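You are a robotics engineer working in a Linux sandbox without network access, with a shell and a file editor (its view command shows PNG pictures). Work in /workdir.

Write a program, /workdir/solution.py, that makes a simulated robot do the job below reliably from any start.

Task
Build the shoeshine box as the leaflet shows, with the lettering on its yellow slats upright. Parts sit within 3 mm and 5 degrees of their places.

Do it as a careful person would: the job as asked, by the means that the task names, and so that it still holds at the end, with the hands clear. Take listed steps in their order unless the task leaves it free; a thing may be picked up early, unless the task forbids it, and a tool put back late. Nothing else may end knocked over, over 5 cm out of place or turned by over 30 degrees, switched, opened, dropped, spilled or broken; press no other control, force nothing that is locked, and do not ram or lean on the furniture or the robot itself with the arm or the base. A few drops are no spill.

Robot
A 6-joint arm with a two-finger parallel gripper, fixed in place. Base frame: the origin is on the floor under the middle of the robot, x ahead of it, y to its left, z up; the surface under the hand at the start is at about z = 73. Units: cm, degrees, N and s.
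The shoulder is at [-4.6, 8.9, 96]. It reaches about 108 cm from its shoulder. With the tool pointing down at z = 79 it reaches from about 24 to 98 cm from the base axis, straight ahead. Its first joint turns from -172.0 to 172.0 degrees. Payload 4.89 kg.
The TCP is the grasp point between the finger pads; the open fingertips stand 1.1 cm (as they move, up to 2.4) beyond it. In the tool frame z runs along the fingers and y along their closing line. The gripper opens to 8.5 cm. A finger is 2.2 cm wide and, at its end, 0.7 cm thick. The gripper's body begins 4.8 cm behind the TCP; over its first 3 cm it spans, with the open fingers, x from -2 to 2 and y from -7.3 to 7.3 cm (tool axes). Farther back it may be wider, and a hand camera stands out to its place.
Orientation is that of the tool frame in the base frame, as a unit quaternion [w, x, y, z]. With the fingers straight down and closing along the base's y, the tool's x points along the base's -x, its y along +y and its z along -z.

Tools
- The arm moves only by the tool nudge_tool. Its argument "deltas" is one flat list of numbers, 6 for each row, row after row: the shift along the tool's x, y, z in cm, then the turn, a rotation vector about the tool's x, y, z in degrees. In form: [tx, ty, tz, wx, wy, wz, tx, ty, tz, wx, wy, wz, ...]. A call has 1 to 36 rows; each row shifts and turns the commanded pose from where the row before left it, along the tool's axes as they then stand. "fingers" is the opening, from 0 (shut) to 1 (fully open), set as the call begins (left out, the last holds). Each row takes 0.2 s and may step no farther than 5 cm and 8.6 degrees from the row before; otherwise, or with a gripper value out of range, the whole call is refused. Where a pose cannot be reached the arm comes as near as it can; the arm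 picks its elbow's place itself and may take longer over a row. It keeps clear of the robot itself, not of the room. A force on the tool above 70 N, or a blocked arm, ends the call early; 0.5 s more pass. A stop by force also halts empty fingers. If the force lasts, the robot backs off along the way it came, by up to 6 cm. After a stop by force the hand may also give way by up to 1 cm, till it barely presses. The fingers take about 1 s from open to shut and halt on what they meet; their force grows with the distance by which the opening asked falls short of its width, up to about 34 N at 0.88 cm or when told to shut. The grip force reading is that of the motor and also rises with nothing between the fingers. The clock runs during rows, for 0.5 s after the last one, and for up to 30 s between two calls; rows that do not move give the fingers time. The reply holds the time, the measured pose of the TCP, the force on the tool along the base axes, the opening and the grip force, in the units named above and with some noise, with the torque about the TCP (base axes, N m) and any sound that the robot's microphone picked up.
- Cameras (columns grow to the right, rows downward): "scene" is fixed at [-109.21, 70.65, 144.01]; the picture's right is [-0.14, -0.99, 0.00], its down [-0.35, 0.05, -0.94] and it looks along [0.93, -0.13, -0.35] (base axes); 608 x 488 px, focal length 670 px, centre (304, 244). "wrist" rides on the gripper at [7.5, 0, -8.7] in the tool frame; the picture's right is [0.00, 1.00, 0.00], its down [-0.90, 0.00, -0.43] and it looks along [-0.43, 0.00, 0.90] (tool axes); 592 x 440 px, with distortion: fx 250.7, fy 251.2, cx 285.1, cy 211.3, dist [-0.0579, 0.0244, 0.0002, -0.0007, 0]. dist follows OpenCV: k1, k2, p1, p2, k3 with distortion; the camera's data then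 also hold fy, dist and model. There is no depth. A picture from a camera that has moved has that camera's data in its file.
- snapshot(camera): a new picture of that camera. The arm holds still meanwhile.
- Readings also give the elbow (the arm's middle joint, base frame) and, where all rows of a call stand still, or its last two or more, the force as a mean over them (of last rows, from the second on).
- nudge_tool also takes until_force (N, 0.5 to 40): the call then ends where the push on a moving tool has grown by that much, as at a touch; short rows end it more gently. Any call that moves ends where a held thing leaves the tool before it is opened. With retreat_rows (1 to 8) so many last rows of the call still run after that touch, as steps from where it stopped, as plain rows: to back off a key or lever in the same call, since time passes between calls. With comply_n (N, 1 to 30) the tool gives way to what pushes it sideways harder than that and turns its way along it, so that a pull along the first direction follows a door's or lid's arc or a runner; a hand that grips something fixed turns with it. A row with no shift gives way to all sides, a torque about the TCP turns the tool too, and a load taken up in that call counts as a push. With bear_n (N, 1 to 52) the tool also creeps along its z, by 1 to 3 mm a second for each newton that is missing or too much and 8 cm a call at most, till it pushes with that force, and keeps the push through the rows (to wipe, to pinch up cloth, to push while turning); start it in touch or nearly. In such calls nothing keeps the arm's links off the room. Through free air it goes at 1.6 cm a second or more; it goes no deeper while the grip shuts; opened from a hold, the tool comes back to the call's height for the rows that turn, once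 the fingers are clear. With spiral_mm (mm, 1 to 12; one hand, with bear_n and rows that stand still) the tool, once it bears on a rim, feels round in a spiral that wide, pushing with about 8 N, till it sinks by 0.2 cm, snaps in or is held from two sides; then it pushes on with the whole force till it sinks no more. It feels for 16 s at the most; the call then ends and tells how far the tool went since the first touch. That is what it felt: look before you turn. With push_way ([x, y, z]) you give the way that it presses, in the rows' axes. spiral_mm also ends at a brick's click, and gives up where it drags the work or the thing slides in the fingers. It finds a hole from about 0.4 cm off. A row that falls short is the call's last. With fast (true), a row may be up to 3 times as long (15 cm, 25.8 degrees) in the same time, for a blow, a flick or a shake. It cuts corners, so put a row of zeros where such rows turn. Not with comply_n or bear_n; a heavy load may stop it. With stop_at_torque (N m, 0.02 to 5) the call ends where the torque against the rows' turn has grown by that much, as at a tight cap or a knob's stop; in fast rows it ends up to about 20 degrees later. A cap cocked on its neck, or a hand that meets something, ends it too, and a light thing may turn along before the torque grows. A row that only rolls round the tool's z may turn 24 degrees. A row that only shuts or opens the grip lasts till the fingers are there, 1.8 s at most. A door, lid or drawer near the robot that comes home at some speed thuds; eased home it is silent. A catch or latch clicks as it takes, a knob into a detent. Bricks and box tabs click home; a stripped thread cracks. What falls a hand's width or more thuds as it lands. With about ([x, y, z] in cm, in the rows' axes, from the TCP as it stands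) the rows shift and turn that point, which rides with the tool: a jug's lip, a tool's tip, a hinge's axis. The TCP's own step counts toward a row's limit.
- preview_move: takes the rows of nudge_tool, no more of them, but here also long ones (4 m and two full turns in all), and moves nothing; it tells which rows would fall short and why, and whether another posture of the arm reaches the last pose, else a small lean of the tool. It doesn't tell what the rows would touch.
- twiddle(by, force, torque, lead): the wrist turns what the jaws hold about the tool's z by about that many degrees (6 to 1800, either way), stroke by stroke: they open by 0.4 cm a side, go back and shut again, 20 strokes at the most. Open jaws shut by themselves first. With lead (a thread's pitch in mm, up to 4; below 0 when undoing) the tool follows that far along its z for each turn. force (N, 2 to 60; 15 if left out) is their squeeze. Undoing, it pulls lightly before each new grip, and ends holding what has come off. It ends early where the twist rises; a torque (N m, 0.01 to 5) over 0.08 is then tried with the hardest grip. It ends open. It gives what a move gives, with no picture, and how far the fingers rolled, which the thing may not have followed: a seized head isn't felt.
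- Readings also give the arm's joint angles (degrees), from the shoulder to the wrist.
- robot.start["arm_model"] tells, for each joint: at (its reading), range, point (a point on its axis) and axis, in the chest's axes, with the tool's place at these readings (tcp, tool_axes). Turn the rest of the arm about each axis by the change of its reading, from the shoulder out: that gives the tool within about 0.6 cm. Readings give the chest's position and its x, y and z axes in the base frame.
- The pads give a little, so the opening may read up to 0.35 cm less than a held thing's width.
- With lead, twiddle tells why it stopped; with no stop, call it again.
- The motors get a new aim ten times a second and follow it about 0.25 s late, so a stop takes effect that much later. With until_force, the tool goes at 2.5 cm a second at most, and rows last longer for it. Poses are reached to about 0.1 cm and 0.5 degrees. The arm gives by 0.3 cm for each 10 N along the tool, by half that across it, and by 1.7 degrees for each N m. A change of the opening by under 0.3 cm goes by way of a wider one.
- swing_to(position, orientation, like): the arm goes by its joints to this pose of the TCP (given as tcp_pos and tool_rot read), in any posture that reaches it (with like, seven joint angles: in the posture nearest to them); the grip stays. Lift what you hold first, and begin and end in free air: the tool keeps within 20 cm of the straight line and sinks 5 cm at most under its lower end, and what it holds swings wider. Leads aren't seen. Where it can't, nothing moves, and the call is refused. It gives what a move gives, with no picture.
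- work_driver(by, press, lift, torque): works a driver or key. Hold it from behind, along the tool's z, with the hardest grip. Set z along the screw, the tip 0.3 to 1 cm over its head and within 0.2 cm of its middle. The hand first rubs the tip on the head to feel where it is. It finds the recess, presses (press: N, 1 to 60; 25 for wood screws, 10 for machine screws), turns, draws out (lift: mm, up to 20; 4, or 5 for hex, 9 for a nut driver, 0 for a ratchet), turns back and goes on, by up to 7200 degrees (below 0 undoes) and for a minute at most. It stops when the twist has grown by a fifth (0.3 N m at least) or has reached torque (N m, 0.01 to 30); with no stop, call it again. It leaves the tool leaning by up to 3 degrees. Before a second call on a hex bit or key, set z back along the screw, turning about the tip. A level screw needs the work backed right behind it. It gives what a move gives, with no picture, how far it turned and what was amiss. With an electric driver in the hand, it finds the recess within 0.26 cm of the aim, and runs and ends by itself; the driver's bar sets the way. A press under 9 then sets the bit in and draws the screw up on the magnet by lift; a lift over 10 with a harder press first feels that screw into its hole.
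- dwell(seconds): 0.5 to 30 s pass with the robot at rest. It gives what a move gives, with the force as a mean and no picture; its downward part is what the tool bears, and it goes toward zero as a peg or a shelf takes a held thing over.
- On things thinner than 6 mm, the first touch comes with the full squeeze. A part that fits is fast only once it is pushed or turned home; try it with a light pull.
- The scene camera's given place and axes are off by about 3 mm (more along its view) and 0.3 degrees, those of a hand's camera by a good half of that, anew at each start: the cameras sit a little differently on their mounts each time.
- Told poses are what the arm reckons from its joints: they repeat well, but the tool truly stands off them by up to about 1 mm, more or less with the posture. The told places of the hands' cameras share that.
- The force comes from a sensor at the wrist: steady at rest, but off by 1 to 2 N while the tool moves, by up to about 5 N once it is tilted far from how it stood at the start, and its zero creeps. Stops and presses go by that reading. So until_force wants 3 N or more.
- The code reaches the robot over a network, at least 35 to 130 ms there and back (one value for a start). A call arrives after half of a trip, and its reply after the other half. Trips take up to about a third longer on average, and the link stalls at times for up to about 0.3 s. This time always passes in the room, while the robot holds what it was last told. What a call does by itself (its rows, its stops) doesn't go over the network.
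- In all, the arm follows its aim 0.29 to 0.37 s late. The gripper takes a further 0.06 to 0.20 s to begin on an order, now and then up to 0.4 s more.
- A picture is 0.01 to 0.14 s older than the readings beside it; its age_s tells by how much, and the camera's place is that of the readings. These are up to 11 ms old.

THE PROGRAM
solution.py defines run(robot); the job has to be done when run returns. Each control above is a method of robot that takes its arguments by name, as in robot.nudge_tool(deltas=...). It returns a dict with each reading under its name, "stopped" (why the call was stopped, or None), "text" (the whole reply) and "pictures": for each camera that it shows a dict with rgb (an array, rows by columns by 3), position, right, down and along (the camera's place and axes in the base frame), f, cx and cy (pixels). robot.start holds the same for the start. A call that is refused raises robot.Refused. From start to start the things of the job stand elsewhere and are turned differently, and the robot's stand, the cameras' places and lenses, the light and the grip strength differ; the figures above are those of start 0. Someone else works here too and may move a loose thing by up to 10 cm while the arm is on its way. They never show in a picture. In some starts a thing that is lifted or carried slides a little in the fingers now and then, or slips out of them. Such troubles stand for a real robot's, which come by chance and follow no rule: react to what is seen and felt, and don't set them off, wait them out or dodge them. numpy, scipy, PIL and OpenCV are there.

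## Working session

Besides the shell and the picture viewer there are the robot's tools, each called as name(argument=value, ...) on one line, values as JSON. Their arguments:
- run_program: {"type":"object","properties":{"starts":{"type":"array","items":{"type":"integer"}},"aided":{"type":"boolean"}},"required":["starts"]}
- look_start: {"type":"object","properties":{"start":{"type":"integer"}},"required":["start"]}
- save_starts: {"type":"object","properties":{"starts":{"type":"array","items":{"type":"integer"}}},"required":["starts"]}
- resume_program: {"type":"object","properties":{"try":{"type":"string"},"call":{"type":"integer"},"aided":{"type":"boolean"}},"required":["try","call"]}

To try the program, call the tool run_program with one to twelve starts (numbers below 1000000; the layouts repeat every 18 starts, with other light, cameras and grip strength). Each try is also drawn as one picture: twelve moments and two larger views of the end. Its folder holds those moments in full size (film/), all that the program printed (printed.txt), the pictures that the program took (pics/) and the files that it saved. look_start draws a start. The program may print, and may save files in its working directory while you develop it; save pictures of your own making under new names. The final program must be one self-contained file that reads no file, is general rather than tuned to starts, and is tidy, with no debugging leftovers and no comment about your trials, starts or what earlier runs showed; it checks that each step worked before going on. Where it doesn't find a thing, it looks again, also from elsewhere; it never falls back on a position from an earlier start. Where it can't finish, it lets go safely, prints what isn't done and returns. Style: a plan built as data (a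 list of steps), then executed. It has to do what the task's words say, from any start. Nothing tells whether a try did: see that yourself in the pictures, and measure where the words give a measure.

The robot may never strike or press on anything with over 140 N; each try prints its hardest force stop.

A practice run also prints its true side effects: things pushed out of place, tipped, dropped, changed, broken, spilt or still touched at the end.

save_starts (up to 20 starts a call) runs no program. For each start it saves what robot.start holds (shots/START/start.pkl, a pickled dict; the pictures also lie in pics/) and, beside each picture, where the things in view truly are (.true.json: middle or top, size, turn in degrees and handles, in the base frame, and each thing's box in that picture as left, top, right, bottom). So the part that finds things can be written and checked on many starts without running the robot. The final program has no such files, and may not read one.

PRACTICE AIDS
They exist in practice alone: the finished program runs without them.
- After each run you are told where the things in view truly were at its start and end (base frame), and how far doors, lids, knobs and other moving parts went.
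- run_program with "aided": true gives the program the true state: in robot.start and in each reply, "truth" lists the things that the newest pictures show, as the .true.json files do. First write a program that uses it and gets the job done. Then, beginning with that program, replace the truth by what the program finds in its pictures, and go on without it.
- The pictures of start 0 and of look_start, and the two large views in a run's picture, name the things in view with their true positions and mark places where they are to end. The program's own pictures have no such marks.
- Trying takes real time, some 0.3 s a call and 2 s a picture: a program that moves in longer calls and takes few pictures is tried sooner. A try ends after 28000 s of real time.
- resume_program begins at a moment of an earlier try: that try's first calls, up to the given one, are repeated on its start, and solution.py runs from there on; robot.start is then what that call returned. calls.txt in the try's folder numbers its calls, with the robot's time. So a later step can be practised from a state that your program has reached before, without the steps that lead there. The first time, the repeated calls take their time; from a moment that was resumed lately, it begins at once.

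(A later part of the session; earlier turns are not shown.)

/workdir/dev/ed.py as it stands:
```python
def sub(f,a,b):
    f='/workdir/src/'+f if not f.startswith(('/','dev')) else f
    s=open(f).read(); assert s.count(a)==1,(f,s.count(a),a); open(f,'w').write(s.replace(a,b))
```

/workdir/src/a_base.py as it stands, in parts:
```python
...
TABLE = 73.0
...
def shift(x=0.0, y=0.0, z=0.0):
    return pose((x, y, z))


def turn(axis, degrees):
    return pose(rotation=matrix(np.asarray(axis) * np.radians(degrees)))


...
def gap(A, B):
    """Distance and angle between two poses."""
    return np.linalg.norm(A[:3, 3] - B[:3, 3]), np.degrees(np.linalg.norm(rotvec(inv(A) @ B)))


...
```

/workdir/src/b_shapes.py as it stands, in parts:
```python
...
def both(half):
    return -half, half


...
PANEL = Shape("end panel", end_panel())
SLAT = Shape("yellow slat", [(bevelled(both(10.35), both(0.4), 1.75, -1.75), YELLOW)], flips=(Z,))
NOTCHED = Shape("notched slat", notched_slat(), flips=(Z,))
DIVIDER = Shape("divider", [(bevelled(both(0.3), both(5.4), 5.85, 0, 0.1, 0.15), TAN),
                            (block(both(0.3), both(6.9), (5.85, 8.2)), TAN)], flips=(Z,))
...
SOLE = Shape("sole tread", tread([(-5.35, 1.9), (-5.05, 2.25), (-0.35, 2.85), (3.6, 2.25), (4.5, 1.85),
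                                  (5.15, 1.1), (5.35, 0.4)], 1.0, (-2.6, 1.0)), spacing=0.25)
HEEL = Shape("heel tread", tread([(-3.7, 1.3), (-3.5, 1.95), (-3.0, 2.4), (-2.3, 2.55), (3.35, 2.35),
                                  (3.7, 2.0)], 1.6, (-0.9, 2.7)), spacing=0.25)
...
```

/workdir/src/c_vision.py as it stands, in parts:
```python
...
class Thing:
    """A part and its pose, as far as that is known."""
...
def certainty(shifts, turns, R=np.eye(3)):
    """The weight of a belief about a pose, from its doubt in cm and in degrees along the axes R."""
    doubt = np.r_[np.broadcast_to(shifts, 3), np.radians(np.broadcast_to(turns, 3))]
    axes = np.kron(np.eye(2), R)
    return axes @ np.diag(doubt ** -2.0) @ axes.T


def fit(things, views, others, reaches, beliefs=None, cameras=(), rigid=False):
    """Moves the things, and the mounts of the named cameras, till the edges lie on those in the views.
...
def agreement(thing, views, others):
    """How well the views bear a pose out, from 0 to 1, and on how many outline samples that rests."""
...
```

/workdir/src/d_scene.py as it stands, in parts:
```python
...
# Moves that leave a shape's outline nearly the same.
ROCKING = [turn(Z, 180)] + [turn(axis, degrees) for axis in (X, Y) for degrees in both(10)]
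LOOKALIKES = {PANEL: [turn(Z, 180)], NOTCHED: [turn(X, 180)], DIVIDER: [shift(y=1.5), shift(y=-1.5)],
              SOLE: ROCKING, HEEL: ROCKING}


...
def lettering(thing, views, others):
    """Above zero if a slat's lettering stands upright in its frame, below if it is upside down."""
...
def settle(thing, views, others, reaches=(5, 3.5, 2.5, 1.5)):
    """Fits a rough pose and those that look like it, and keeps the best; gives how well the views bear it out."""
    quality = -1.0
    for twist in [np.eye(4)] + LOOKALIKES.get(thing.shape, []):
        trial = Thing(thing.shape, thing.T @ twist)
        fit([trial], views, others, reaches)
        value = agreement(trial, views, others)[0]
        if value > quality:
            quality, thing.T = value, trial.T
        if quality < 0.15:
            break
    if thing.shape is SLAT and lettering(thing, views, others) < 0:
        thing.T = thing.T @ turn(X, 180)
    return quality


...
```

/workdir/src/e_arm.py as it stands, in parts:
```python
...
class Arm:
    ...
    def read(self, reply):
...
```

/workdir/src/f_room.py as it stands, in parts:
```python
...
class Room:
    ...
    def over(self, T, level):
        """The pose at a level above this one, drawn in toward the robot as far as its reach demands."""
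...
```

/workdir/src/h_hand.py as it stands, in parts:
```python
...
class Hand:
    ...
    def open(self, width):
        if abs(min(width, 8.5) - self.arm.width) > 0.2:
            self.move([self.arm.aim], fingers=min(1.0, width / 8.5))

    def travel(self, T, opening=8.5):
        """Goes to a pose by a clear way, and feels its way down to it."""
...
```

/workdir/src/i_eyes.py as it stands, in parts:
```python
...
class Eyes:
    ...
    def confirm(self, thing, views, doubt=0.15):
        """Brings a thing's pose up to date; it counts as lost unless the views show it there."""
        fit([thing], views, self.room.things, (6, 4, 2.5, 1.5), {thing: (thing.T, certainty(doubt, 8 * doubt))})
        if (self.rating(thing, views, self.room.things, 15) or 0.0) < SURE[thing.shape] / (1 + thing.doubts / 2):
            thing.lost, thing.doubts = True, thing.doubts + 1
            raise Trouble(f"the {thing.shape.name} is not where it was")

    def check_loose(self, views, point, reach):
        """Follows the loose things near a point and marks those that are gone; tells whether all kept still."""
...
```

```bash
cd /workdir && cat src/i_eyes.py src/j_work.py
```

```text
# ---------------------------------------------------------------- the eyes

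# Where the hand camera looks at the whole table from: bearing, radius and roll against the bearing.
SURVEYS = [[(15, 52, 0), (40, 52, 0), (65, 52, 0), (90, 54, 0), (95, 76, -90), (77, 76, -90), (59, 76, -90),
            (41, 76, -90), (23, 70, -90), (30, 66, 110), (62, 72, 110)],
           [(100, 62, 70), (78, 82, 45), (52, 82, 45), (26, 80, 45), (5, 58, 70), (25, 44, -130), (50, 44, -130),
            (75, 50, -130)]]

# The agreement with a picture that a part has at least when it is where it is thought to be.
SURE = {PANEL: 0.3, SOLE: 0.35, HEEL: 0.35, FLOOR: 0.35, TOP: 0.45, SLAT: 0.5, NOTCHED: 0.5, DIVIDER: 0.5}


def level(floor, doubt):
    """The belief that the floor board lies flat on the table, about where it is."""
    return (pose([*floor.T[:2, 3], TABLE + 0.8]) @ turn(Z, heading(floor.T[:3, 0])),
            certainty((doubt, doubt, 0.02), (0.1, 0.1, 5 * doubt)))


class Eyes:
    """Keeps what is known of the room in step with the pictures."""

    def __init__(self, robot, hand):
        self.robot, self.hand, self.arm, self.room = robot, hand, hand.arm, hand.room
        self.cameras = {"wrist": Camera(), "scene": Camera()}

    def look(self, camera="wrist"):
        picture = self.robot.snapshot(camera=camera)["pictures"][camera]
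        return View(picture, self.cameras[camera], self.arm.tool, self.arm.width, self.arm.body(self.arm.joints))

    def look_twice(self):
        return [self.look(), self.look("scene")]

    def tour(self, poses):
        """Views from as many of the poses as the arm can get to."""
        arm, hand, views = self.arm, self.hand, []
        load = (hand.held, hand.grip.hold) if hand.held else ()
        hang = arm.tool[2, 3] - hand.held.corners[:, 2].min() if load else 0.0
        for wish in poses:
            for T in [self.room.over(wish, wish[2, 3] + hang + extra) for extra in (0, 5, 10)]:
                if self.room.passable([T], arm.width if load else 8.5, 2.2, *load):
                    across, down = self.room.route(arm.aim, T, (arm.width, arm.width if load else 8.5), *load)
                    if not hand.move(across + down + [T]):
                        raise Trouble("the arm was stopped on its way")
                    if not load:
                        hand.open(8.5)
                    views.append(self.look())
                    views[-1].clear = views[-1].clear_of(load[:1])
                    break
        return views

    def sweep(self, stations):
        return self.tour([self.arm.from_polar([bearing, radius, TABLE + 31, 0, 0, 0, bearing + roll])
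                          for bearing, radius, roll in stations])

    def circle(self, point, radius=6.0, height=22.0):
        """Views of a point from four sides."""
        swing = self.arm.swing(hand_pose(point, 0))
        rolls = np.array([-135, -45, 45, 135]) * (-1 if self.arm.polar(self.arm.aim)[6] > swing else 1)
        return self.tour([pose([*point[:2], TABLE + height]) @ turn(Z, swing + roll) @ shift(x=-radius) @ DOWN
                          for roll in rolls])

    def survey(self):
        """Finds all things, and learns how the cameras sit and where the table is free."""
        room, wrist, scene, views = self.room, self.cameras["wrist"], self.cameras["scene"], []
        for stations in SURVEYS:
            if len(room.things) <= len(room.parts):
                views += self.sweep(stations)
                white_balance(wrist, views)
                cloud = Cloud(views)
                for shape, (_, usual) in STOCK.items():
                    self.recognise(shape, usual + (tumbled(shape, (0, 1.5)) if stations is SURVEYS[1] else []),
                                   cloud, views, 0.3)
                if room.leaflet.lost and room.things:
                    room.leaflet = find_leaflet(cloud, room.things) or room.leaflet
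        if room.floor.lost:
            raise Trouble("the floor board is not to be found")
        parts = room.loose + [room.floor]
        beliefs = {wrist: (np.eye(4), certainty(0.3, 0.2)), room.floor: level(room.floor, 10.0)}
        fit(parts, views, room.things, (3, 2, 1.5, 1.5), beliefs, [wrist])
        room.map_table(find_racks(views, room.things))
        view = self.look("scene")
        white_balance(scene, [view])
        beliefs = {part: (part.T, certainty(0.02, 0.1)) for part in parts} | {scene: (np.eye(4), certainty(0.5, 0.4))}
        fit(parts, [view], room.things, (12, 9, 6, 4, 3, 2, 1.5), beliefs, [scene])

    def recognise(self, shape, attitudes, cloud, views, least):
        """Gives the lost parts of a shape the poses at which the views show such parts."""
        room = self.room
        lost = [part for part in room.parts if part.lost and part.shape is shape and part not in room.built.values()]
        for part, found in zip(lost, find(shape, len(lost), attitudes, cloud, views, room.things, least) if lost else []):
            part.T, part.lost = shape.upmost(found.T), False

    def rating(self, thing, views, others, enough=25):
        """The best agreement in any view that shows enough of a thing; None if no view does."""
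        return max((value for value, count in (agreement(thing, [view], others) for view in views) if count >= enough),
                   default=None)

    def confirm(self, thing, views, doubt=0.15):
        """Brings a thing's pose up to date; it counts as lost unless the views show it there."""
        fit([thing], views, self.room.things, (6, 4, 2.5, 1.5), {thing: (thing.T, certainty(doubt, 8 * doubt))})
        if (self.rating(thing, views, self.room.things, 15) or 0.0) < SURE[thing.shape] / (1 + thing.doubts / 2):
            thing.lost, thing.doubts = True, thing.doubts + 1
            raise Trouble(f"the {thing.shape.name} is not where it was")

    def check_loose(self, views, point, reach):
        """Follows the loose things near a point and marks those that are gone; tells whether all kept still."""
        still = True
        for thing in self.room.loose:
            if thing is not self.hand.held and thing.distance([point])[0] < reach:
                trial, others = Thing(thing.shape, thing.T), [other for other in self.room.things if other is not thing]
                before, count = agreement(trial, views, others)
                if count >= 45 and before < 1.3 * SURE[thing.shape]:
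                    fit([trial], views, others, (8, 6, 4, 2.5, 1.5), {trial: (thing.T, certainty(0.4, 4.0))})
                    after = agreement(trial, views, others)[0]
                    if after > max(1.3 * before, 1.3 * SURE[thing.shape]):
                        still, thing.T = still and gap(thing.T, trial.T)[0] < 0.3, trial.T
                    elif before < (0.6 if len(views) == 1 else 1.0) * SURE[thing.shape] / (1 + thing.doubts):
                        still, thing.lost, thing.doubts = False, True, thing.doubts + 1
        return still

    def fit_box(self, views, move=np.eye(4), doubt=0.15):
        """Where the views show the box, starting from a move of it, and how well they bear that out."""
        box = [Thing(part.shape, move @ part.T) for part in self.room.box]
        others = [thing for thing in self.room.things if thing not in self.room.box]
        reaches = [reach for reach in (12, 9, 6, 4, 2.5, 1.5) if reach < 45 * doubt]
        fit(box, views, others, reaches, {box[0]: level(box[0], doubt)}, rigid=True)
        values, counts = np.transpose([agreement(part, views, others + box) for part in box])
        return values @ counts / max(1, counts.sum()), counts.sum(), box[0].T

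    def put_box(self, T):
        self.room.floor.T, self.room.floor.lost = T, False
        for step, part in self.room.built.items():
            self.room.install(step, part)

    def check_box(self, views):
        """Follows the box; tells whether it is about where it was."""
        for doubt in (0.15, 0.6):
            value, count, T = self.fit_box(views, doubt=doubt)
            if count < 40:
                return not self.room.floor.lost
            if value > 0.42 / (1 + self.room.floor.doubts / 2):
                self.put_box(T)
                return True
        self.room.floor.lost = True
        return False

    def find_box(self, views, cloud):
        """Finds a box that was moved, by an end panel or else by its floor board."""
        room = self.room
        marks = [part for part in room.box if part.shape is PANEL] or [room.floor]
        others = [thing for thing in room.things if thing not in room.box]
        moves = [found.T @ flip @ inv(mark.T) for mark in marks for flip in mark.shape.flips
                 for found in find(mark.shape, len(marks), STOCK[mark.shape][1], cloud, views, others, 0.2)]
        results = [self.fit_box(views, move, 0.5) for move in [np.eye(4)] + moves]
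        value, _, T = max(results, key=lambda result: result[0] - gap(result[2], room.floor.T)[1] / 3000)
        if value > 0.3:
            room.floor.doubts += room.floor.lost and gap(T, room.floor.T)[0] < 0.2
            self.put_box(T)

    def review(self, views, point, reach, least):
        """Checks all that lies near a point against the views, and searches them for what is lost."""
        room = self.room
        low, high = np.maximum(LOW, point[:2] - reach), np.minimum(HIGH, point[:2] + reach)
        if not self.check_box(views) or np.linalg.norm((room.floor.middle - point)[:2]) < 12:
            self.find_box(views, Cloud(views, low, high))
        self.check_loose(views, point, reach)
        heights = [part.corners[:, 2].max() - TABLE for part in room.box if part.distance([point])[0] < reach / 2]
        for shape in dict.fromkeys(part.shape for part in room.parts if part.lost and part is not room.floor):
            alike = [thing for thing in room.things if thing.shape.colours[0] == shape.colours[0]]
            cloud = Cloud(views, low, high, alike)
            self.recognise(shape, STOCK[shape][1], cloud, views, max(least, 0.7))
            self.recognise(shape, STOCK[shape][1] + tumbled(shape, np.arange(0, max(heights + [0]) + 2, 1.6)),
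                           cloud, views, least)

    def search(self, shape, point=None):
        """Looks round a point and round each lost part's last place, then at the whole table if need be."""
        def lost():
            return [part for part in self.room.parts
                    if part.lost and (part.shape in (shape, FLOOR) or part.doubts < 4 and part.T is not None)]

        views, places = [], [] if point is None else [point]
        for place in places + [part.middle for part in lost() if part.T is not None]:
            if place is point or lost() and all(np.linalg.norm((place - other)[:2]) > 7 for other in places):
                places.append(place)
                views += self.circle(place)
                self.review(views[-4:], place, 23.0, 0.45)
        for stations in SURVEYS:
            if lost():
                views += self.sweep(stations)
                self.review(views, np.r_[(LOW + HIGH) / 2, TABLE], 75.0, 0.3)
        for part in lost():
            part.doubts += 2
        for part in lost():
            if part.shape in (shape, FLOOR) and not any(other.shape is part.shape for other in self.room.loose):
                raise Trouble(f"the {part.shape.name} is not to be found")

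    def check_load(self, views):
        """Finds how the held part lies in the fingers by now."""
        held, grip, tool = self.hand.held, self.hand.grip, self.arm.tool
        wide, tips = grip.width > 2.5, shift(z=fingertip(grip.width))
        weight = certainty((0.3, 0.012, 0.3), (2.0, 2.0, 2.0) if wide else (0.3, 2.0, 0.3), tool[:3, :3])
        slides = [shift(z=z) for z in np.arange(0, max(grip.bite, 0) + 0.4, 0.7)]
        twists = [turn(Y, degrees) for degrees in either(8, 16, 28)] + [shift(x=x) for x in either(1.2, 2.5)]
        twists += [turn(X, degrees) for degrees in either(9, 18, 28)] * wide
        quality, T = 0.0, tool @ grip.hold
        for changes in (slides, [slide @ twist for slide in slides[::2] for twist in twists]):
            if quality < 1.35 * SURE[held.shape]:
                starts = [tool @ tips @ change @ inv(tips) @ grip.hold for change in changes]
                value = best_fit(held, views, self.room.things, starts, weight)
                if value > max(0.2, quality + 0.08):
                    quality, T = value, held.T
        held.T, hold = T, inv(tool) @ T
        grip.bite -= (inv(tips) @ hold @ inv(grip.hold) @ tips)[2, 3]
        grip.hold = hold

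    def seat(self, step, views):
        """Where a step's seat is, going by the parts that guide the new one into it."""
        room = self.room
        guides = [part for part in room.box if part.shape in step.guides]
        trials = [Thing(part.shape, part.T) for part in guides]
        fit(trials, views, [thing for thing in room.things if thing not in guides], (2.5, 1.5),
            {trials[0]: (trials[0].T, certainty((0.08, 0.08, 0.03), (0.1, 0.1, 0.4)))}, rigid=True)
        return trials[0].T @ inv(guides[0].T) @ room.floor.T @ step.seat

    def sits(self, step, part, views):
        """Whether the views show a part in its seat. The part gets the pose at which they show it."""
        seat = self.room.floor.T @ step.seat
        part.T = seat
        views = [view for view in views if agreement(part, [view], self.room.things)[1] > 12]
        best_fit(part, views or [self.look()], self.room.things, [raised(seat, up) for up in (0, 0.7, 1.4)],
                 certainty(0.2, 2.0), 0.08)
        return (in_seat(self.room, step, part)
                and (self.rating(part, views, self.room.things, 15) or 0.0) > 0.8 * SURE[part.shape])


# ---------------------------------------------------------------- the work

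class Workshop:
    """Carries out the steps of the plan, and puts right what goes wrong."""

    def __init__(self, robot):
        self.arm = Arm(robot)
        self.room = Room(self.arm)
        self.hand = Hand(self.arm, self.room)
        self.eyes = Eyes(robot, self.hand)
        self.origin = None

    def approach(self, thing, grip):
        """Brings the open fingers to just before a thing, looking at it twice on the way."""
        room, hand, eyes = self.room, self.hand, self.eyes
        tool = thing.T @ grip.hand
        perches = [tool @ shift(z=-11), room.over(tool @ shift(z=-5), tool[2, 3] + 10), tool @ shift(z=-5)]
        perch, opening = next(((T, opening) for opening in (8.5, grip.opening) for T in perches
                               if room.passable([T], opening, 0.5)), (perches[-1], grip.opening))
        hand.travel(perch, opening)
        views = [eyes.look()]
        eyes.confirm(thing, views)
        if not eyes.check_loose(views, thing.middle, 8.0) or gap(tool, thing.T @ grip.hand)[0] > 0.4:
            raise Trouble(f"things have shifted about the {thing.shape.name}")
        hand.open(grip.opening)
        hand.go(thing.T @ grip.hand @ shift(z=-5))
        eyes.confirm(thing, [eyes.look()], 0.08)

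    def pick(self, thing, grip):
        arm, hand = self.arm, self.hand
        self.approach(thing, grip)
        tool = thing.T @ grip.hand
        tool = raised(tool, max(0.0, TABLE + 0.1 - fingertips(tool[None], [grip])[..., 2].min()))
        if not (hand.creep(tool @ shift(z=-0.9)) and hand.creep(tool, 0.2, 4.0)):
            hand.go(arm.aim @ shift(z=-0.1))
        try:
            if -(inv(tool) @ arm.tool)[2, 3] > min(0.6 * grip.bite, grip.bite - 0.22):
                raise Trouble(f"the fingers met something beside the {thing.shape.name}")
            hand.close_on(thing, grip)
        except Trouble:
            self.room.bumps += [*apply(arm.tool, block([0], both(grip.opening / 2 + 0.3), [fingertip(grip.opening)]))]
            raise
        self.origin, bite = thing.T, hand.grip.bite
        hand.go(next(T for T in (raised(arm.aim, up) for up in (6, 4.5, 3.5, 0)) if arm.solve(T) is not None), 1.0)
        self.eyes.check_load(self.eyes.look_twice())
        if hand.grip.bite < 0.5 * bite - 0.1:
            raise Trouble(f"the {thing.shape.name} slid in the fingers")

    def lower(self, goal, beyond=0.3):
        """Brings the held part down to a pose, till it touches."""
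        hand, thing = self.hand, self.hand.held
        tool = goal @ inv(hand.grip.hold)
        if not 0 < (self.arm.aim - tool)[2, 3] < 7 or gap(tool, raised(self.arm.aim, (tool - self.arm.aim)[2, 3]))[0] > 1:
            hand.travel(raised(tool, 3.5))
            self.eyes.check_load(self.eyes.look_twice())
            tool = goal @ inv(hand.grip.hold)
        tool = raised(tool, max(0.0, TABLE + 0.1 - fingertips(tool[None], [hand.grip])[..., 2].min()))
        if not self.room.hand_fits(tool, hand.grip.width + 0.6, 0.0, [thing]) or self.room.posture(tool, [thing]) is None:
            raise Trouble(f"the hand has no room to set the {thing.shape.name} down")
        above = pose([*tool[:2, 3], self.arm.aim[2, 3]], tool[:3, :3])
        if not (hand.align(above, apply(hand.grip.hold, thing.shape.middle))
                and hand.creep(raised(self.arm.aim, (tool - above)[2, 3] + 0.7))
                and hand.creep(raised(self.arm.aim, -0.7 - beyond), 0.1, 3.0)):
            hand.go(raised(self.arm.aim, 0.05))

    def set_down(self, goal):
        """Leaves the held part at a pose, or where it comes to rest from there."""
        thing = self.hand.held
        self.lower(goal)
        self.hand.release()
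        thing.T, thing.moves = goal, thing.moves + 1
        try:
            self.eyes.confirm(thing, [self.eyes.look()], 0.25)
        except Trouble:
            thing.doubts = 0

    def stand_up(self, goal, ledge):
        """Leans the held slat on a ledge and pushes its foot in, till it stands upright."""
        room, hand, eyes, slat = self.room, self.hand, self.eyes, self.hand.held
        ledge, goal = inv(room.floor.T) @ ledge, inv(room.floor.T) @ goal
        self.hover(goal, 3.0)
        self.lower(room.floor.T @ goal, 0.0)
        hand.release(0.7)
        slat.T = room.floor.T @ ledge @ LEANED
        hand.travel(room.floor.T @ ledge @ PUSH[0], PUSH_OPENING)
        views = [eyes.look()]
        eyes.check_box(views)
        eyes.confirm(slat, views, 0.4)
        before, behind, pushed = (room.floor.T @ ledge @ T for T in PUSH)
        if not hand.creep(behind, force=4.0):
            room.racks |= covered([apply(behind, block(both(1.1), both(4.0), [0]))])
            raise Trouble("the fingers met something beside the floor board")
        hand.creep(pushed, 0.15, 5.0)
        hand.go(self.arm.aim @ shift(x=1.0, z=-0.2), 0.3)
        hand.go(before)
        slat.T = room.floor.T @ ledge @ STOOD_UP
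        eyes.confirm(slat, [eyes.look()], 0.25)

    def hover(self, goal, height):
        """Holds the part above a pose on the box, and measures both; gives the views."""
        room, hand, eyes = self.room, self.hand, self.eyes
        for _ in range(3):
            tool = raised(room.floor.T @ goal, height) @ inv(hand.grip.hold)
            hand.travel(tool)
            views = eyes.look_twice()
            eyes.check_load(views)
            if not eyes.check_box(views[:1]):
                eyes.search(FLOOR)
            elif gap(tool, raised(room.floor.T @ goal, height) @ inv(hand.grip.hold))[0] < 1.5:
                return views
        raise Trouble("the box and the part do not keep still")

    def insert(self, step):
        """Brings the held part into its seat and lets go of it."""
        arm, room, hand, eyes, part = self.arm, self.room, self.hand, self.eyes, self.hand.held
        for offset in OFFSETS:
            flip = next((flip for flip in part.shape.flips
                         if can_seat(room, step, part, hand.grip.hold @ flip, hand.grip.width - 0.2, 0.55)), None)
            if flip is None:
                raise Trouble(f"the {part.shape.name} cannot reach its seat as it is held")
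            hand.grip.hold, self.origin = hand.grip.hold @ flip, self.origin @ flip
            views = self.hover(step.seat @ step.way[0], HOVER)
            seat = eyes.seat(step, views[:1]) @ shift(*offset)
            entry, *way, goal = (seat @ T @ inv(hand.grip.hold) for T in step.way + [np.eye(4)])
            if hand.align(entry, apply(hand.grip.hold, [0, 0, part.shape.corners[:, 2].min()])):
                fix = arm.aim @ inv(entry)
                if all(hand.creep(fix @ T, 0.25, 12.0) for T in way):
                    height = hand.press(goal)
                    hand.go(raised(arm.aim, 0.3))
                    if -0.6 < height < 0.55 or eyes.sits(step, part, eyes.look_twice()):
                        break
            hand.go(raised(arm.aim, max(0.0, (entry - arm.aim)[2, 3]) + 1.0), 0.5)
        else:
            raise Trouble(f"the {part.shape.name} does not go into its seat")
        hand.release()
        part.T = seat
        views = eyes.look_twice()
        eyes.check_box(views[:1])
        if not (eyes.sits(step, part, views) or eyes.sits(step, part, eyes.circle(part.middle, 9.0, 25.0))):
            part.lost = True
            raise Trouble(f"the {part.shape.name} does not sit in its place")
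        room.install(step, part)

    def do(self, job):
        try:
            self.pick(job.thing, job.grip)
            if job.step:
                self.insert(job.step)
            elif job.ledge is not None:
                self.stand_up(job.goal, job.ledge)
            else:
                goal = parking(self.room, job.thing, self.hand.grip)
                self.set_down(job.goal if goal is None else goal)
        except Trouble:
            if not job.thing.lost:
                self.room.failed.append(job.grip)
            raise

    def let_go(self):
        """Frees the hand: a held part goes back, or to the free table, or else straight down."""
        arm, room, hand, part = self.arm, self.room, self.hand, self.hand.held
        if not part:
            hand.back_off()
        for choose in (lambda: self.origin, lambda: parking(room, part, hand.grip)):
            try:
                if hand.held and (goal := choose()) is not None:
                    self.set_down(goal)
            except Trouble as trouble:
                note(trouble)
        if hand.held:
            hand.creep(raised(arm.aim, TABLE - part.corners[:, 2].min() - 0.3), 0.3, 4.0)
            part.lost = True
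            hand.release()

    def carry_out(self, step):
        """Works till a step is done; tells whether it is."""
        troubles, scene = 0, None
        for _ in range(24):
            if step in self.room.built or troubles > 9:
                break
            try:
                if scene is not None:
                    self.let_go()
                self.eyes.search(step.shape, scene)
                scene = None
                seated = [part for part in self.room.loose if in_seat(self.room, step, part)]
                if seated:
                    self.room.install(step, seated[0])
                else:
                    self.do(next_job(self.room, step))
            except Exception as trouble:
                note(f"{step.name}: {trouble}")
                troubles, scene = troubles + 1, self.arm.tool[:3, 3]
        return step in self.room.built

    def inspect(self):
        """Looks at the box from all sides; parts that are not in their places count as loose again."""
        room, eyes = self.room, self.eyes
        views = eyes.circle(room.floor.middle, 13.0, 25.0) + [eyes.look("scene")]
        if not eyes.check_box(views[:-1]):
            eyes.search(FLOOR)
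            return False
        for step, part in list(room.built.items()):
            if eyes.sits(step, part, views):
                room.install(step, part)
            else:
                note(f"{step.name}: it is not in its place")
                part.lost = True
                del room.built[step]
        return len(room.built) == len(PLAN)

    def withdraw(self):
        try:
            if self.hand.held or self.arm.tool[2, 3] < TABLE + 20:
                self.let_go()
            self.hand.travel(self.room.over(self.arm.home, TABLE + 32))
        except Trouble as trouble:
            note(trouble)


def run(robot):
    shop = Workshop(robot)
    try:
        shop.eyes.survey()
        for _ in range(3):
            if not all(shop.carry_out(step) for step in PLAN) or shop.inspect():
                break
    except Exception as trouble:
        note(trouble)
    shop.withdraw()
    undone = [step.name for step in PLAN if step not in shop.room.built]
    note("Not done: " + ", ".join(undone) if undone else "The shoeshine box is built.")
```

```bash
cd /workdir && cat dev/debug.py dev/build.sh dev/drop.py dev/show.py dev/ed.py
```

```text
# ================= development hooks
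import pickle, time, traceback, sys
np.set_printoptions(precision=2, suppress=True, linewidth=200)
_log, _moves = open("log.txt", "w"), open("moves.txt", "w")
_state = dict(calls=0, last={}, shots=[], t0=time.process_time(), shop=None)


def trace(*words):
    print(f"[{_state['calls']}]", *words, file=_log, flush=True)


def note(*words):
    trace("NOTE", *words)
    if sys.exc_info()[0] not in (None, Trouble):
        trace(traceback.format_exc())
    if _state.get("talk", True):
        print(*words, flush=True)


_KEYS = {"stopped", "text", "time", "tcp_pos", "tool_rot", "force", "mean force", "ft_torque", "gripper_width", "gripper_force", "joint angles", "elbow",
         "joints allow a turn about the tool's z of", "chest position", "chest axes", "truth", "pictures", "taken"}


class Spy:
    def __init__(self, robot):
        self._r = robot
        self.start, self.Refused = robot.start, robot.Refused

    def __getattr__(self, name):
        def call(**k):
            reply = getattr(self._r, name)(**k)
            _state["calls"] += 1
            if "tcp_pos" in reply:
                w, x, y, z = reply["tool_rot"]
                _state["tool"] = pose(reply["tcp_pos"], Rotation.from_quat([x, y, z, w]).as_matrix())
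                print(_state["calls"], reply["time"], len(k.get("deltas", [])) // 6, {a: round(b, 2) for a, b in k.items() if a != "deltas"}, reply["tcp_pos"], reply.get("mean force", reply["force"]),
                      reply["ft_torque"], reply["gripper_width"], (reply["stopped"] or "")[:45], file=_moves, flush=True)
            extra = {key: v for key, v in reply.items() if key not in _KEYS and name != "preview_move" and not key.startswith("stopped")}
            if extra or reply.get("stopped"):
                trace("STOP", extra or "", (reply.get("stopped") or "")[:50], reply.get("tcp_pos"), reply.get("force"))
            for t in reply.get("truth") or []:
                if t["name"] in ("leaflet", "white tray"):
                    continue
                known = _state["last"].setdefault(t["name"], [])
                entry = (t["centre"], t["yaw"], t["tilt"])
                if not any(np.abs(np.subtract(e[0], entry[0])).max() < 0.25 and abs(e[2] - entry[2]) < 2.5 and abs(wrap(e[1] - entry[1])) < 2.5 for e in known):
                    shop = _state["shop"]
                    if shop.room.table.any():
                        mine = [th for th in shop.room.things if th.shape.name == t["name"]]
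                        poses = [Thing(th.shape, _state['tool'] @ shop.hand.grip.hold) if th is shop.hand.held else th for th in mine]
                        d = min((np.subtract(t["centre"], th.middle) for th in poses), key=np.linalg.norm, default=np.ones(3) * 99)
                        if np.linalg.norm(d) > 0.25 and np.abs(d - _state.get("d", 0)).max() > 0.25:
                            trace("TRUTH", t["name"], *entry, "off", d.round(2))
                        _state["d"] = d
                    known.append(entry)
            return reply
        return call


def _wrap(owner, name, before=None, after=None):
    inner = getattr(owner, name) if not isinstance(owner, dict) else owner[name]

    def outer(*a, **k):
        memo = before(*a, **k) if before else None
        result = None
        try:
            result = inner(*a, **k)
            return result
        finally:
            if after:
                after(memo, result, *a, **k)
    owner.__setitem__(name, outer) if isinstance(owner, dict) else setattr(owner, name, outer)


def _delta(A, B, shape):
    return (apply(B, shape.middle) - apply(A, shape.middle)).round(2), np.degrees(rotvec(B @ inv(A))).round(1)


def _q(thing, views):
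    return [(round(float(q), 2), n) for q, n in (agreement(thing, [v], _state["shop"].room.things) for v in views)]


def _save(memo, view, eyes, camera="wrist"):
    _state["shots"].append(dict(call=_state["calls"], camera=camera, told=view.told, f=view.f, centre=view.centre, tool=view.tool, width=view.width,
                                jpg=cv2.imencode(".jpg", np.uint8(view.image.clip(0, 255)), [cv2.IMWRITE_JPEG_QUALITY, 96])[1], clear=np.packbits(view.clear),
                                mount=view.device.mount.copy(), balance=view.device.balance.copy(),
                                things=[(t.shape.name, t.T.copy(), t is eyes.hand.held) for t in eyes.room.things]))
    _state.setdefault("states", {})[_state["calls"]] = _dump()


def _dump():
    shop = _state["shop"]
    room, hand = shop.room, shop.hand
    return dict(parts=[(p.shape.name, p.T, p.lost, p.moves, p.doubts) for p in room.parts], leaflet=room.leaflet.T, bumps=list(room.bumps),
                built={s.name: room.parts.index(p) for s, p in room.built.items()}, aim=shop.arm.aim, origin=shop.origin,
                held=hand.held and (room.parts.index(hand.held), dict(vars(hand.grip))))


def _job(memo, job, room, step):
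    if job:
        trace(step.name, "JOB", "insert" if job.step else "lean" if job.ledge is not None else "park", job.thing.shape.name, job.thing.middle.round(1), "tilt", round(tilt(job.thing.T)),
              "cost", round(job.grip.cost, 1), "w", job.grip.width, round(job.grip.opening, 1), "slant", round(slant(job.thing.T @ job.grip.hand)), f"{time.process_time() - memo:.0f}s")


_wrap(Workshop, "__init__", after=lambda m, r, shop, robot: _state.update(shop=shop))
_wrap(Eyes, "look", after=_save)
_wrap(globals(), "next_job", lambda *a: time.process_time(), _job)
_wrap(Eyes, "confirm", lambda e, th, *a: th.T, lambda T, r, e, th, views, *a: trace("  confirm", th.shape.name, _q(th, views), *_delta(T, th.T, th.shape)))
_wrap(Eyes, "check_load", lambda e, v: e.hand.grip.hold, lambda H, r, e, views: trace("  load", _q(e.hand.held, views), *_delta(H, e.hand.grip.hold, e.hand.held.shape), "bite", round(e.hand.grip.bite, 2)))
_wrap(Eyes, "fit_box", after=lambda m, r, e, *a, **k: (r[0] < 0.55 or gap(r[2], e.room.floor.T)[0] > 0.15) and trace("  box", round(r[0], 2), r[1], *_delta(e.room.floor.T, r[2], FLOOR)))
_wrap(Eyes, "sits", after=lambda m, r, e, step, part, views: trace("  sits", step.name, r, _q(part, views), *_delta(e.room.floor.T @ step.seat, part.T, part.shape)))
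_wrap(Eyes, "check_loose", lambda e, *a: [(p, p.T) for p in e.room.loose],
      lambda m, r, e, views, *a: [trace("  loose", p.shape.name, p.lost, _q(p, views), *_delta(T, p.T, p.shape)) for p, T in m if p.lost or p.T is not T])
_wrap(Eyes, "recognise", lambda e, *a: [p for p in e.room.parts if p.lost],
      lambda m, r, e, shape, att, cloud, views, least: [trace("  found", p.shape.name, p.middle.round(1), round(heading(p.T[:3, 0])), "up", p.T[2, :3].round(2), round(agreement(p, views, e.room.things)[0], 2))
                                                        for p in m if not p.lost and e.room.table.any()])
_wrap(Eyes, "survey", after=lambda m, r, e: trace("survey", len(e.room.things), [(c.mount[:3, 3].round(2), np.degrees(rotvec(c.mount)).round(2)) for c in e.cameras.values()]))
_wrap(Hand, "press", after=lambda m, r, hand, goal: trace("  press", r is not None and round(r, 2), hand.arm.force, hand.arm.torque))
_wrap(Hand, "close_on", after=lambda m, r, hand, th, grip: trace("  closed", hand.arm.width, hand.arm.force, (inv(th.T @ grip.hand) @ hand.arm.tool)[:3, 3].round(2)))
for _name in ("set_down", "stand_up", "let_go", "inspect"):
    _wrap(Workshop, _name, lambda *a, _name=_name: trace(" ", _name))
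_run = run


def run(robot):
    try:
        _run(Spy(robot))
    except Exception:
        note(traceback.format_exc()[-900:])
    trace("cpu", round(time.process_time() - _state["t0"]), "pictures", len(_state["shots"]))
    pickle.dump(_state["shots"], open("shots.pkl", "wb"))
    room = _state["shop"].room
    pickle.dump((_state["states"], room.table, room.racks, {k: (c.mount, c.balance) for k, c in _state["shop"].eyes.cameras.items()}), open("states.pkl", "wb"))
cd /workdir; cat src/*.py dev/debug.py "$@" > solution.py; python3 -c "
import ast;ast.parse(open('solution.py').read())"


# practice harness: lets chosen parts fall while they are carried, with no box built
class _Done(BaseException):
    pass


def _run(robot):
    shop = Workshop(robot)
    shop.eyes.survey()
    room, hand, arm = shop.room, shop.hand, shop.arm
    rng = np.random.default_rng(int(abs(robot.start["tcp_pos"][0] + room.floor.T[0, 3]) * 1e4))
    _state["talk"] = False
    dropped = set()

    def insert(self, step):
        part = hand.held
        if step in dropped:
            raise _Done
        dropped.add(step)
        hold = hand.grip.hold
        for _ in range(30):
            target = part.T @ np.eye(4)
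            share = rng.uniform(0.0, 0.6)
            spot = part.middle + share * (room.floor.middle - part.middle)
            tool = pose([*spot[:2], TABLE + rng.uniform(14, 24)]) @ turn(Z, rng.uniform(-30, 30)) @ turn(rng.normal(size=3) * 0.6, 6) @ pose(-part.middle) @ arm.tool
            if room.passable([tool], arm.width, 1.0, part, hold):
                break
        hand.travel(tool)
        trace("DROP", part.shape.name, part.middle.round(1))
        arm.follow([arm.aim], fingers=min(1, (arm.width + 0.5) / 8.5))
        arm.follow([arm.aim], fingers=0.0)
        hand.move([arm.aim] * 3)

    Workshop.insert = insert
    globals()["next_job"] = lambda room, step, inner=next_job: _only(inner, room, step)
    for index in _DROPS:
        step, first = PLAN[index], _state["calls"]
        try:
            shop.carry_out(step)
            print(step.name, "FAILED", _state["calls"] - first)
            shop.let_go()
        except _Done:
            print(step.name, "ok", _state["calls"] - first)
            shop.let_go()


def _only(inner, room, step):
    keep = PLAN[:]
    PLAN[:] = [step]
    try:
        return inner(room, step)
    finally:
        PLAN[:] = keep


_DROPS = (11, 10, 9, 4)
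# usage: show.py RUN call [call ...]  -> v/show.png with the believed poses drawn
exec(open('/workdir/dev/lib.py').read())
SH=dict(SHAPES,leaflet=LEAFLET)
def mkview(s):
    v=View.__new__(View); v.device=Camera(); v.device.mount=s['mount']; v.device.balance=s['balance']
    v.tool,v.width,v.told,v.f,v.centre=s['tool'],s['width'],s['told'],s['f'],s['centre']
    v.lens=np.array([[v.f,0,v.centre[0]],[0,v.f,v.centre[1]],[0,0,1]])
    v.image=cv2.imdecode(s['jpg'],1).astype(np.float32); v.size=np.array(v.image.shape[1::-1])
    v.clear=np.unpackbits(s['clear'])[:v.size.prod()].reshape(v.size[::-1]); v.paint(); return v
def shots(run): return {s['call']:s for s in pickle.load(open(f'/workdir/runs/{run}/shots.pkl','rb'))}
def things_of(s): return [Thing(SH[n],T) for n,T,h in s['things']]
if __name__=='__main__':
    S=shots(sys.argv[1]); ims=[]; args=sys.argv[2:]
    plain='-p' in args; zoom='-z' in args; args=[a for a in args if a[0]!='-']
    if not args: print([(c,s['camera'][0]) for c,s in S.items()]); sys.exit()
    for a in args:
        c=min(S,key=lambda c:abs(c-int(a))); s=S[c]; v=mkview(s)
        im=draw(v,[] if plain else things_of(s),scale=3 if zoom else 2)
        if s['camera']=='scene':
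            u,w=(v.project(s['tool'][:3,3]-[0,0,8])[0]*(3 if zoom else 2)).astype(int); u=np.clip(u,240,im.shape[1]-240); w=np.clip(w,180,im.shape[0]-180)
            im=im[w-180:w+180,u-240:u+240]
        elif zoom:
            u,w=(v.project(apply(s['tool'],[0,0,4]))[0]*3).astype(int); w=np.clip(w,345,im.shape[0]-345); im=im[w-345:w+345,u-460:u+460]
        im=cv2.resize(im,(800,600) if len(args)<5 else (600,450),interpolation=cv2.INTER_AREA)
        cv2.putText(im,str(c),(5,25),0,0.8,(0,255,255),2); ims.append(im)
    n=2 if len(ims)<5 else 3; n=min(n,len(ims))
    while len(ims)%n: ims.append(ims[0]*0)
    cv2.imwrite('/workdir/v/show.png',np.vstack([np.hstack(ims[i:i+n]) for i in range(0,len(ims),n)]))
def sub(f,a,b):
    f='/workdir/src/'+f if not f.startswith(('/','dev')) else f
    s=open(f).read(); assert s.count(a)==1,(f,s.count(a),a); open(f,'w').write(s.replace(a,b))
```

```bash
cd /workdir && cat dev/t8.py && cat dev/lib.py && ls runs && ls runs/015 && ls runs/015/* | head -30
```

```text
import sys; runs=sys.argv[1:]; sys.argv=sys.argv[:1]; __name__='x'
exec(open('/workdir/dev/show.py').read())
import re,collections
TW={PANEL: turn(Z,180), NOTCHED: turn(X,180), SOLE: turn(Z,180), HEEL: turn(Z,180)}
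res=collections.defaultdict(list)
for run in runs:
    S=shots(run); n=0
    for l in open(f'runs/{run}/log.txt'):
        m=re.match(r'\[(\d+)\]   confirm (.*?) \[\(([\d.]+)',l)
        if not m or float(m.group(3))<0.3: continue
        s=S[int(m.group(1))]; sh=SH[m.group(2)]
        if sh not in TW and sh is not SLAT: continue
        v=mkview(s); things=things_of(s); th=min((t for t in things if t.shape is sh),key=lambda t:t.distance([apply(s['tool'],[0,0,7])])[0])
        others=[t for t in things if t is not th]
        if sh is SLAT:
            res[sh.name+(' flat' if tilt(th.T)>30 else '')].append(lettering(th,[v],others)); continue
        q=[]
        for T in (th.T,th.T@TW[sh]):
            t=Thing(sh,T); fit([t],[v],others,(6,4,2.5,1.5),{t:(T,certainty(.15,1.2))}); q.append(agreement(t,[v],others)[0])
        res[sh.name].append(q[0]-q[1])
    views=[mkview(s) for c,s in S.items() if c<23 and s['camera']=='wrist']; s=S[min(c for c in S if c>23)]
    for v in views: v.device.mount=s['mount']
    things=things_of(s)
    for th in things:
        if th.shape is SLAT: res['survey letters'].append(lettering(th,best_views(views,th.middle,7),things))
for k,v in res.items(): print(k,len(v),np.sort(v)[:12].round(2),np.median(v).round(2))
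import glob,sys,pickle,json,time,os
os.environ.setdefault('OPENBLAS_NUM_THREADS','1')
for _f in sorted(glob.glob('/workdir/src/*.py')): exec(compile(open(_f).read(),_f,'exec'))
cv2.setNumThreads(1)
sys.path.insert(0,'/workdir/dev'); from mont import mont
np.set_printoptions(precision=3,suppress=True,linewidth=170)
SHAPES={s.name:s for s in (FLOOR,PANEL,SLAT,NOTCHED,DIVIDER,TOP,SOLE,HEEL)}
SEEDS=[4]+[s for s in range(18,36) if s!=22]
def load(seed): return pickle.load(open(f'/workdir/data/s{seed}.pkl','rb'))
def truths(S):
    out=[]
    for s in S:
        for t in s['truth'] or []:
            if not any(o['name']==t['name'] and np.linalg.norm(np.subtract(o['centre'],t['centre']))<1 for o in out): out.append(t)
    return out
def draw(view,things,scale=2,col=(0,255,0)):
    im=cv2.resize(np.clip(view.image[:,:,::-1],0,255).astype('uint8'),None,fx=scale,fy=scale,interpolation=cv2.INTER_CUBIC)
    things=[t for t in things if t.T is not None]
    for th in things:
        e=visible_edges(view,th,[o for o in things if o is not th])
        uv,_=view.project(apply(th.T,th.shape.edge[e[0]]))
        for (u,v),s in zip(uv,e[1]): cv2.circle(im,(int(((u+.5)*scale-.5)*16),int(((v+.5)*scale-.5)*16)),10,col if s else (255,0,255),-1,cv2.LINE_AA,4)
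    return im
002_start4
003_start4
004_start4
005_start4
006_start18
006_start19
006_start20
006_start21
006_start23
006_start4
007_start24
007_start25
007_start26
007_start27
007_start28
007_start29
007_start30
007_start31
007_start32
007_start33
007_start34
007_start35
008_start4
009_start4
010_start19
010_start23
010_start28
010_start4
011_start28
012_start19
012_start20
012_start23
012_start28
012_start29
012_start4
013_start19
014_start18
014_start20
014_start21
014_start25
014_start28
014_start30
015_start36
015_start37
015_start38
015_start39
015_start40
015_start41
015_start42
015_start43
016_start46
016_start47
016_start49
016_start50ls: cannot access 'runs/015': No such file or directory
```

```bash
cd /workdir && cat > /tmp/p.py <<'EOF'
exec(open('dev/ed.py').read())
sub('d_scene.py','''ROCKING = [turn(Z, 180)] + [turn(axis, degrees) for axis in (X, Y) for degrees in both(10)]
LOOKALIKES = {PANEL: [turn(Z, 180)], NOTCHED: [turn(X, 180)], DIVIDER: [shift(y=1.5), shift(y=-1.5)],
              SOLE: ROCKING, HEEL: ROCKING}
''','''REVERSALS = {PANEL: turn(Z, 180), NOTCHED: turn(X, 180), SOLE: turn(Z, 180), HEEL: turn(Z, 180)}
ROCKING = [turn(axis, degrees) for axis in (X, Y) for degrees in both(10)]
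SLIPS = {DIVIDER: [shift(y=y) for y in both(1.5)], SOLE: ROCKING, HEEL: ROCKING}
''')
sub('d_scene.py','''    quality = -1.0
    for twist in [np.eye(4)] + LOOKALIKES.get(thing.shape, []):
        trial = Thing(thing.shape, thing.T @ twist)
        fit([trial], views, others, reaches)
        value = agreement(trial, views, others)[0]
        if value > quality:
            quality, thing.T = value, trial.T
        if quality < 0.15:
            break
    if thing.shape is SLAT and lettering(thing, views, others) < 0:
        thing.T = thing.T @ turn(X, 180)
    return quality
''','''    shape, quality = thing.shape, -1.0
    for twist in [np.eye(4)] + ([REVERSALS[shape]] if shape in REVERSALS else []) + SLIPS.get(shape, []):
        trial = Thing(shape, thing.T @ twist)
        fit([trial], views, others, reaches)
        value = agreement(trial, views, others)[0]
        if value + 0.025 * (trial.T - thing.T)[2, 2] > quality:
            quality, thing.T = value, trial.T
        if quality < 0.15:
            break
    if shape is SLAT and lettering(thing, views, others) < -0.15 * thing.T[2, 2]:
        thing.T = thing.T @ turn(X, 180)
    return quality


def check_way_round(thing, views, others):
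    """Reverses a pose if the views clearly show the thing the other way round."""
    if thing.shape is SLAT and lettering(thing, views, others) < -0.2:
        thing.T = thing.T @ turn(X, 180)
    elif thing.shape in REVERSALS:
        twin = Thing(thing.shape, thing.T @ REVERSALS[thing.shape])
        others = [other for other in others if other is not thing]
        fit([twin], views, others, (6, 4, 2.5, 1.5), {twin: (twin.T, certainty(0.15, 1.2))})
        if agreement(twin, views, others)[0] > agreement(thing, views, others)[0] + 0.08:
            thing.T = twin.T
''')
sub('j_work.py','''        eyes.confirm(thing, views)
        if not eyes.check_loose(views, thing.middle, 8.0) or gap(tool, thing.T @ grip.hand)[0] > 0.4:
''','''        eyes.confirm(thing, views)
        check_way_round(thing, views, room.things)
        distance, angle = gap(tool, thing.T @ grip.hand)
        if not eyes.check_loose(views, thing.middle, 8.0) or distance > 0.4 or angle > 10:
''')
sub('j_work.py','''            self.hand.travel(self.room.over(self.arm.home, TABLE + 32))
        except Trouble as trouble:''','''            self.hand.travel(self.room.over(self.arm.home, TABLE + 32))
        except Exception as trouble:''')
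EOF
python3 /tmp/p.py && grep -n LOOKALIKES -r src dev; cat dev/detall.sh; cat dev/det.py
```

```text
cd /workdir; (python3 dev/det.py 4 18 19 20 21 23 24 25 26 > /tmp/a.txt &  python3 dev/det.py 27 28 29 30 31 32 33 34 35 > /tmp/b.txt; wait); cat /tmp/a.txt /tmp/b.txt
exec(open('/workdir/dev/lib.py').read())
ref=pickle.load(open('data/ref.pkl','rb'))
verbose='-v' in sys.argv
for seed in [int(a) for a in sys.argv[1:] if a!='-v']:
    S=load(seed); cam=Camera(); t0=time.time()
    V=[View(s['pic'],cam,s['tool'],8.5) for s in S if s['tag']=='survey']
    white_balance(cam,V)
    cl=Cloud(V,(-30,-15),(105,110)); things=[]; log=[]
    for sh,(n,att) in STOCK.items():
        things+=find(sh,n,att,cl,V,things)
        if sh is FLOOR:
            fit([t for t in things if t.shape is not LEAFLET],V,things,(3,2,1.5),{cam:(np.eye(4),certainty(0.3,0.2)),things[-1]:(pose([0,0,73.8])@turn(Z,heading(things[-1].T[:3,0])),certainty((1e3,1e3,.02),(.1,.1,1e3)))},[cam])
    things.append(find_leaflet(cl,things))
    parts=[t for t in things if t.shape is not LEAFLET]
    fl=[t for t in things if t.shape is FLOOR][0]
    fit(parts,V,things,(2,1.5),{cam:(np.eye(4),certainty(0.3,0.2)),fl:(pose([0,0,73.8])@turn(Z,heading(fl.T[:3,0])),certainty((1e3,1e3,.02),(.1,.1,1e3)))},[cam])
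    out=[]
    for t in truths(S):
        if t['name']=='white tray': continue
        c=[th for th in things if th.shape.name==t['name']]
        if not c: out.append('MISSING '+t['name']); continue
        th=min(c,key=lambda th:np.linalg.norm(th.middle-t['centre'])); d=np.linalg.norm(th.middle-t['centre'])
        dy=wrap(heading(th.T[:3,0])-t['yaw']); 
        if th.shape.flips[1:]: dy=wrap(2*dy)/2
        dt=np.degrees(np.arccos(th.T[2,2]))-t['tilt']
        if th.shape is TOP: dt=tilt(th.T)-t['tilt']
        q=agreement(th,best_views(V,th.middle,7),things)[0]
        if d>(0.25 if t['name']!='leaflet' else 1) or abs(dy)>2.5 or abs(dt)>4.5 or (q<0.5 and t['name']!='leaflet'): out.append(f"{t['name']} d={d:.2f} dy={dy:.0f} dt={dt:.0f} q={q:.2f}")
    print(seed,f'{time.time()-t0:.0f}s',len(things),out,flush=True)
    if verbose:
        for l in log: print('   ',*l)
    pickle.dump((cam.mount,cam.balance,[(t.shape.name,t.T) for t in things],find_racks(V,things)),open(f'data/det{seed}.pkl','wb'))
```

```bash
cd /workdir && sh dev/build.sh && cp -r src old/src_017 && sh dev/detall.sh
```

```text
4 10s 14 []
18 10s 14 []
19 11s 14 []
20 15s 14 []
21 10s 14 []
23 10s 14 []
24 10s 14 []
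25 14s 14 []
26 11s 14 []
27 14s 14 []
28 9s 14 []
29 14s 14 []
30 10s 14 []
31 19s 14 []
32 16s 14 ['sole tread d=0.13 dy=0 dt=2 q=0.50']
33 11s 14 []
34 11s 14 []
35 13s 14 ['heel tread d=0.18 dy=0 dt=10 q=0.70']
```

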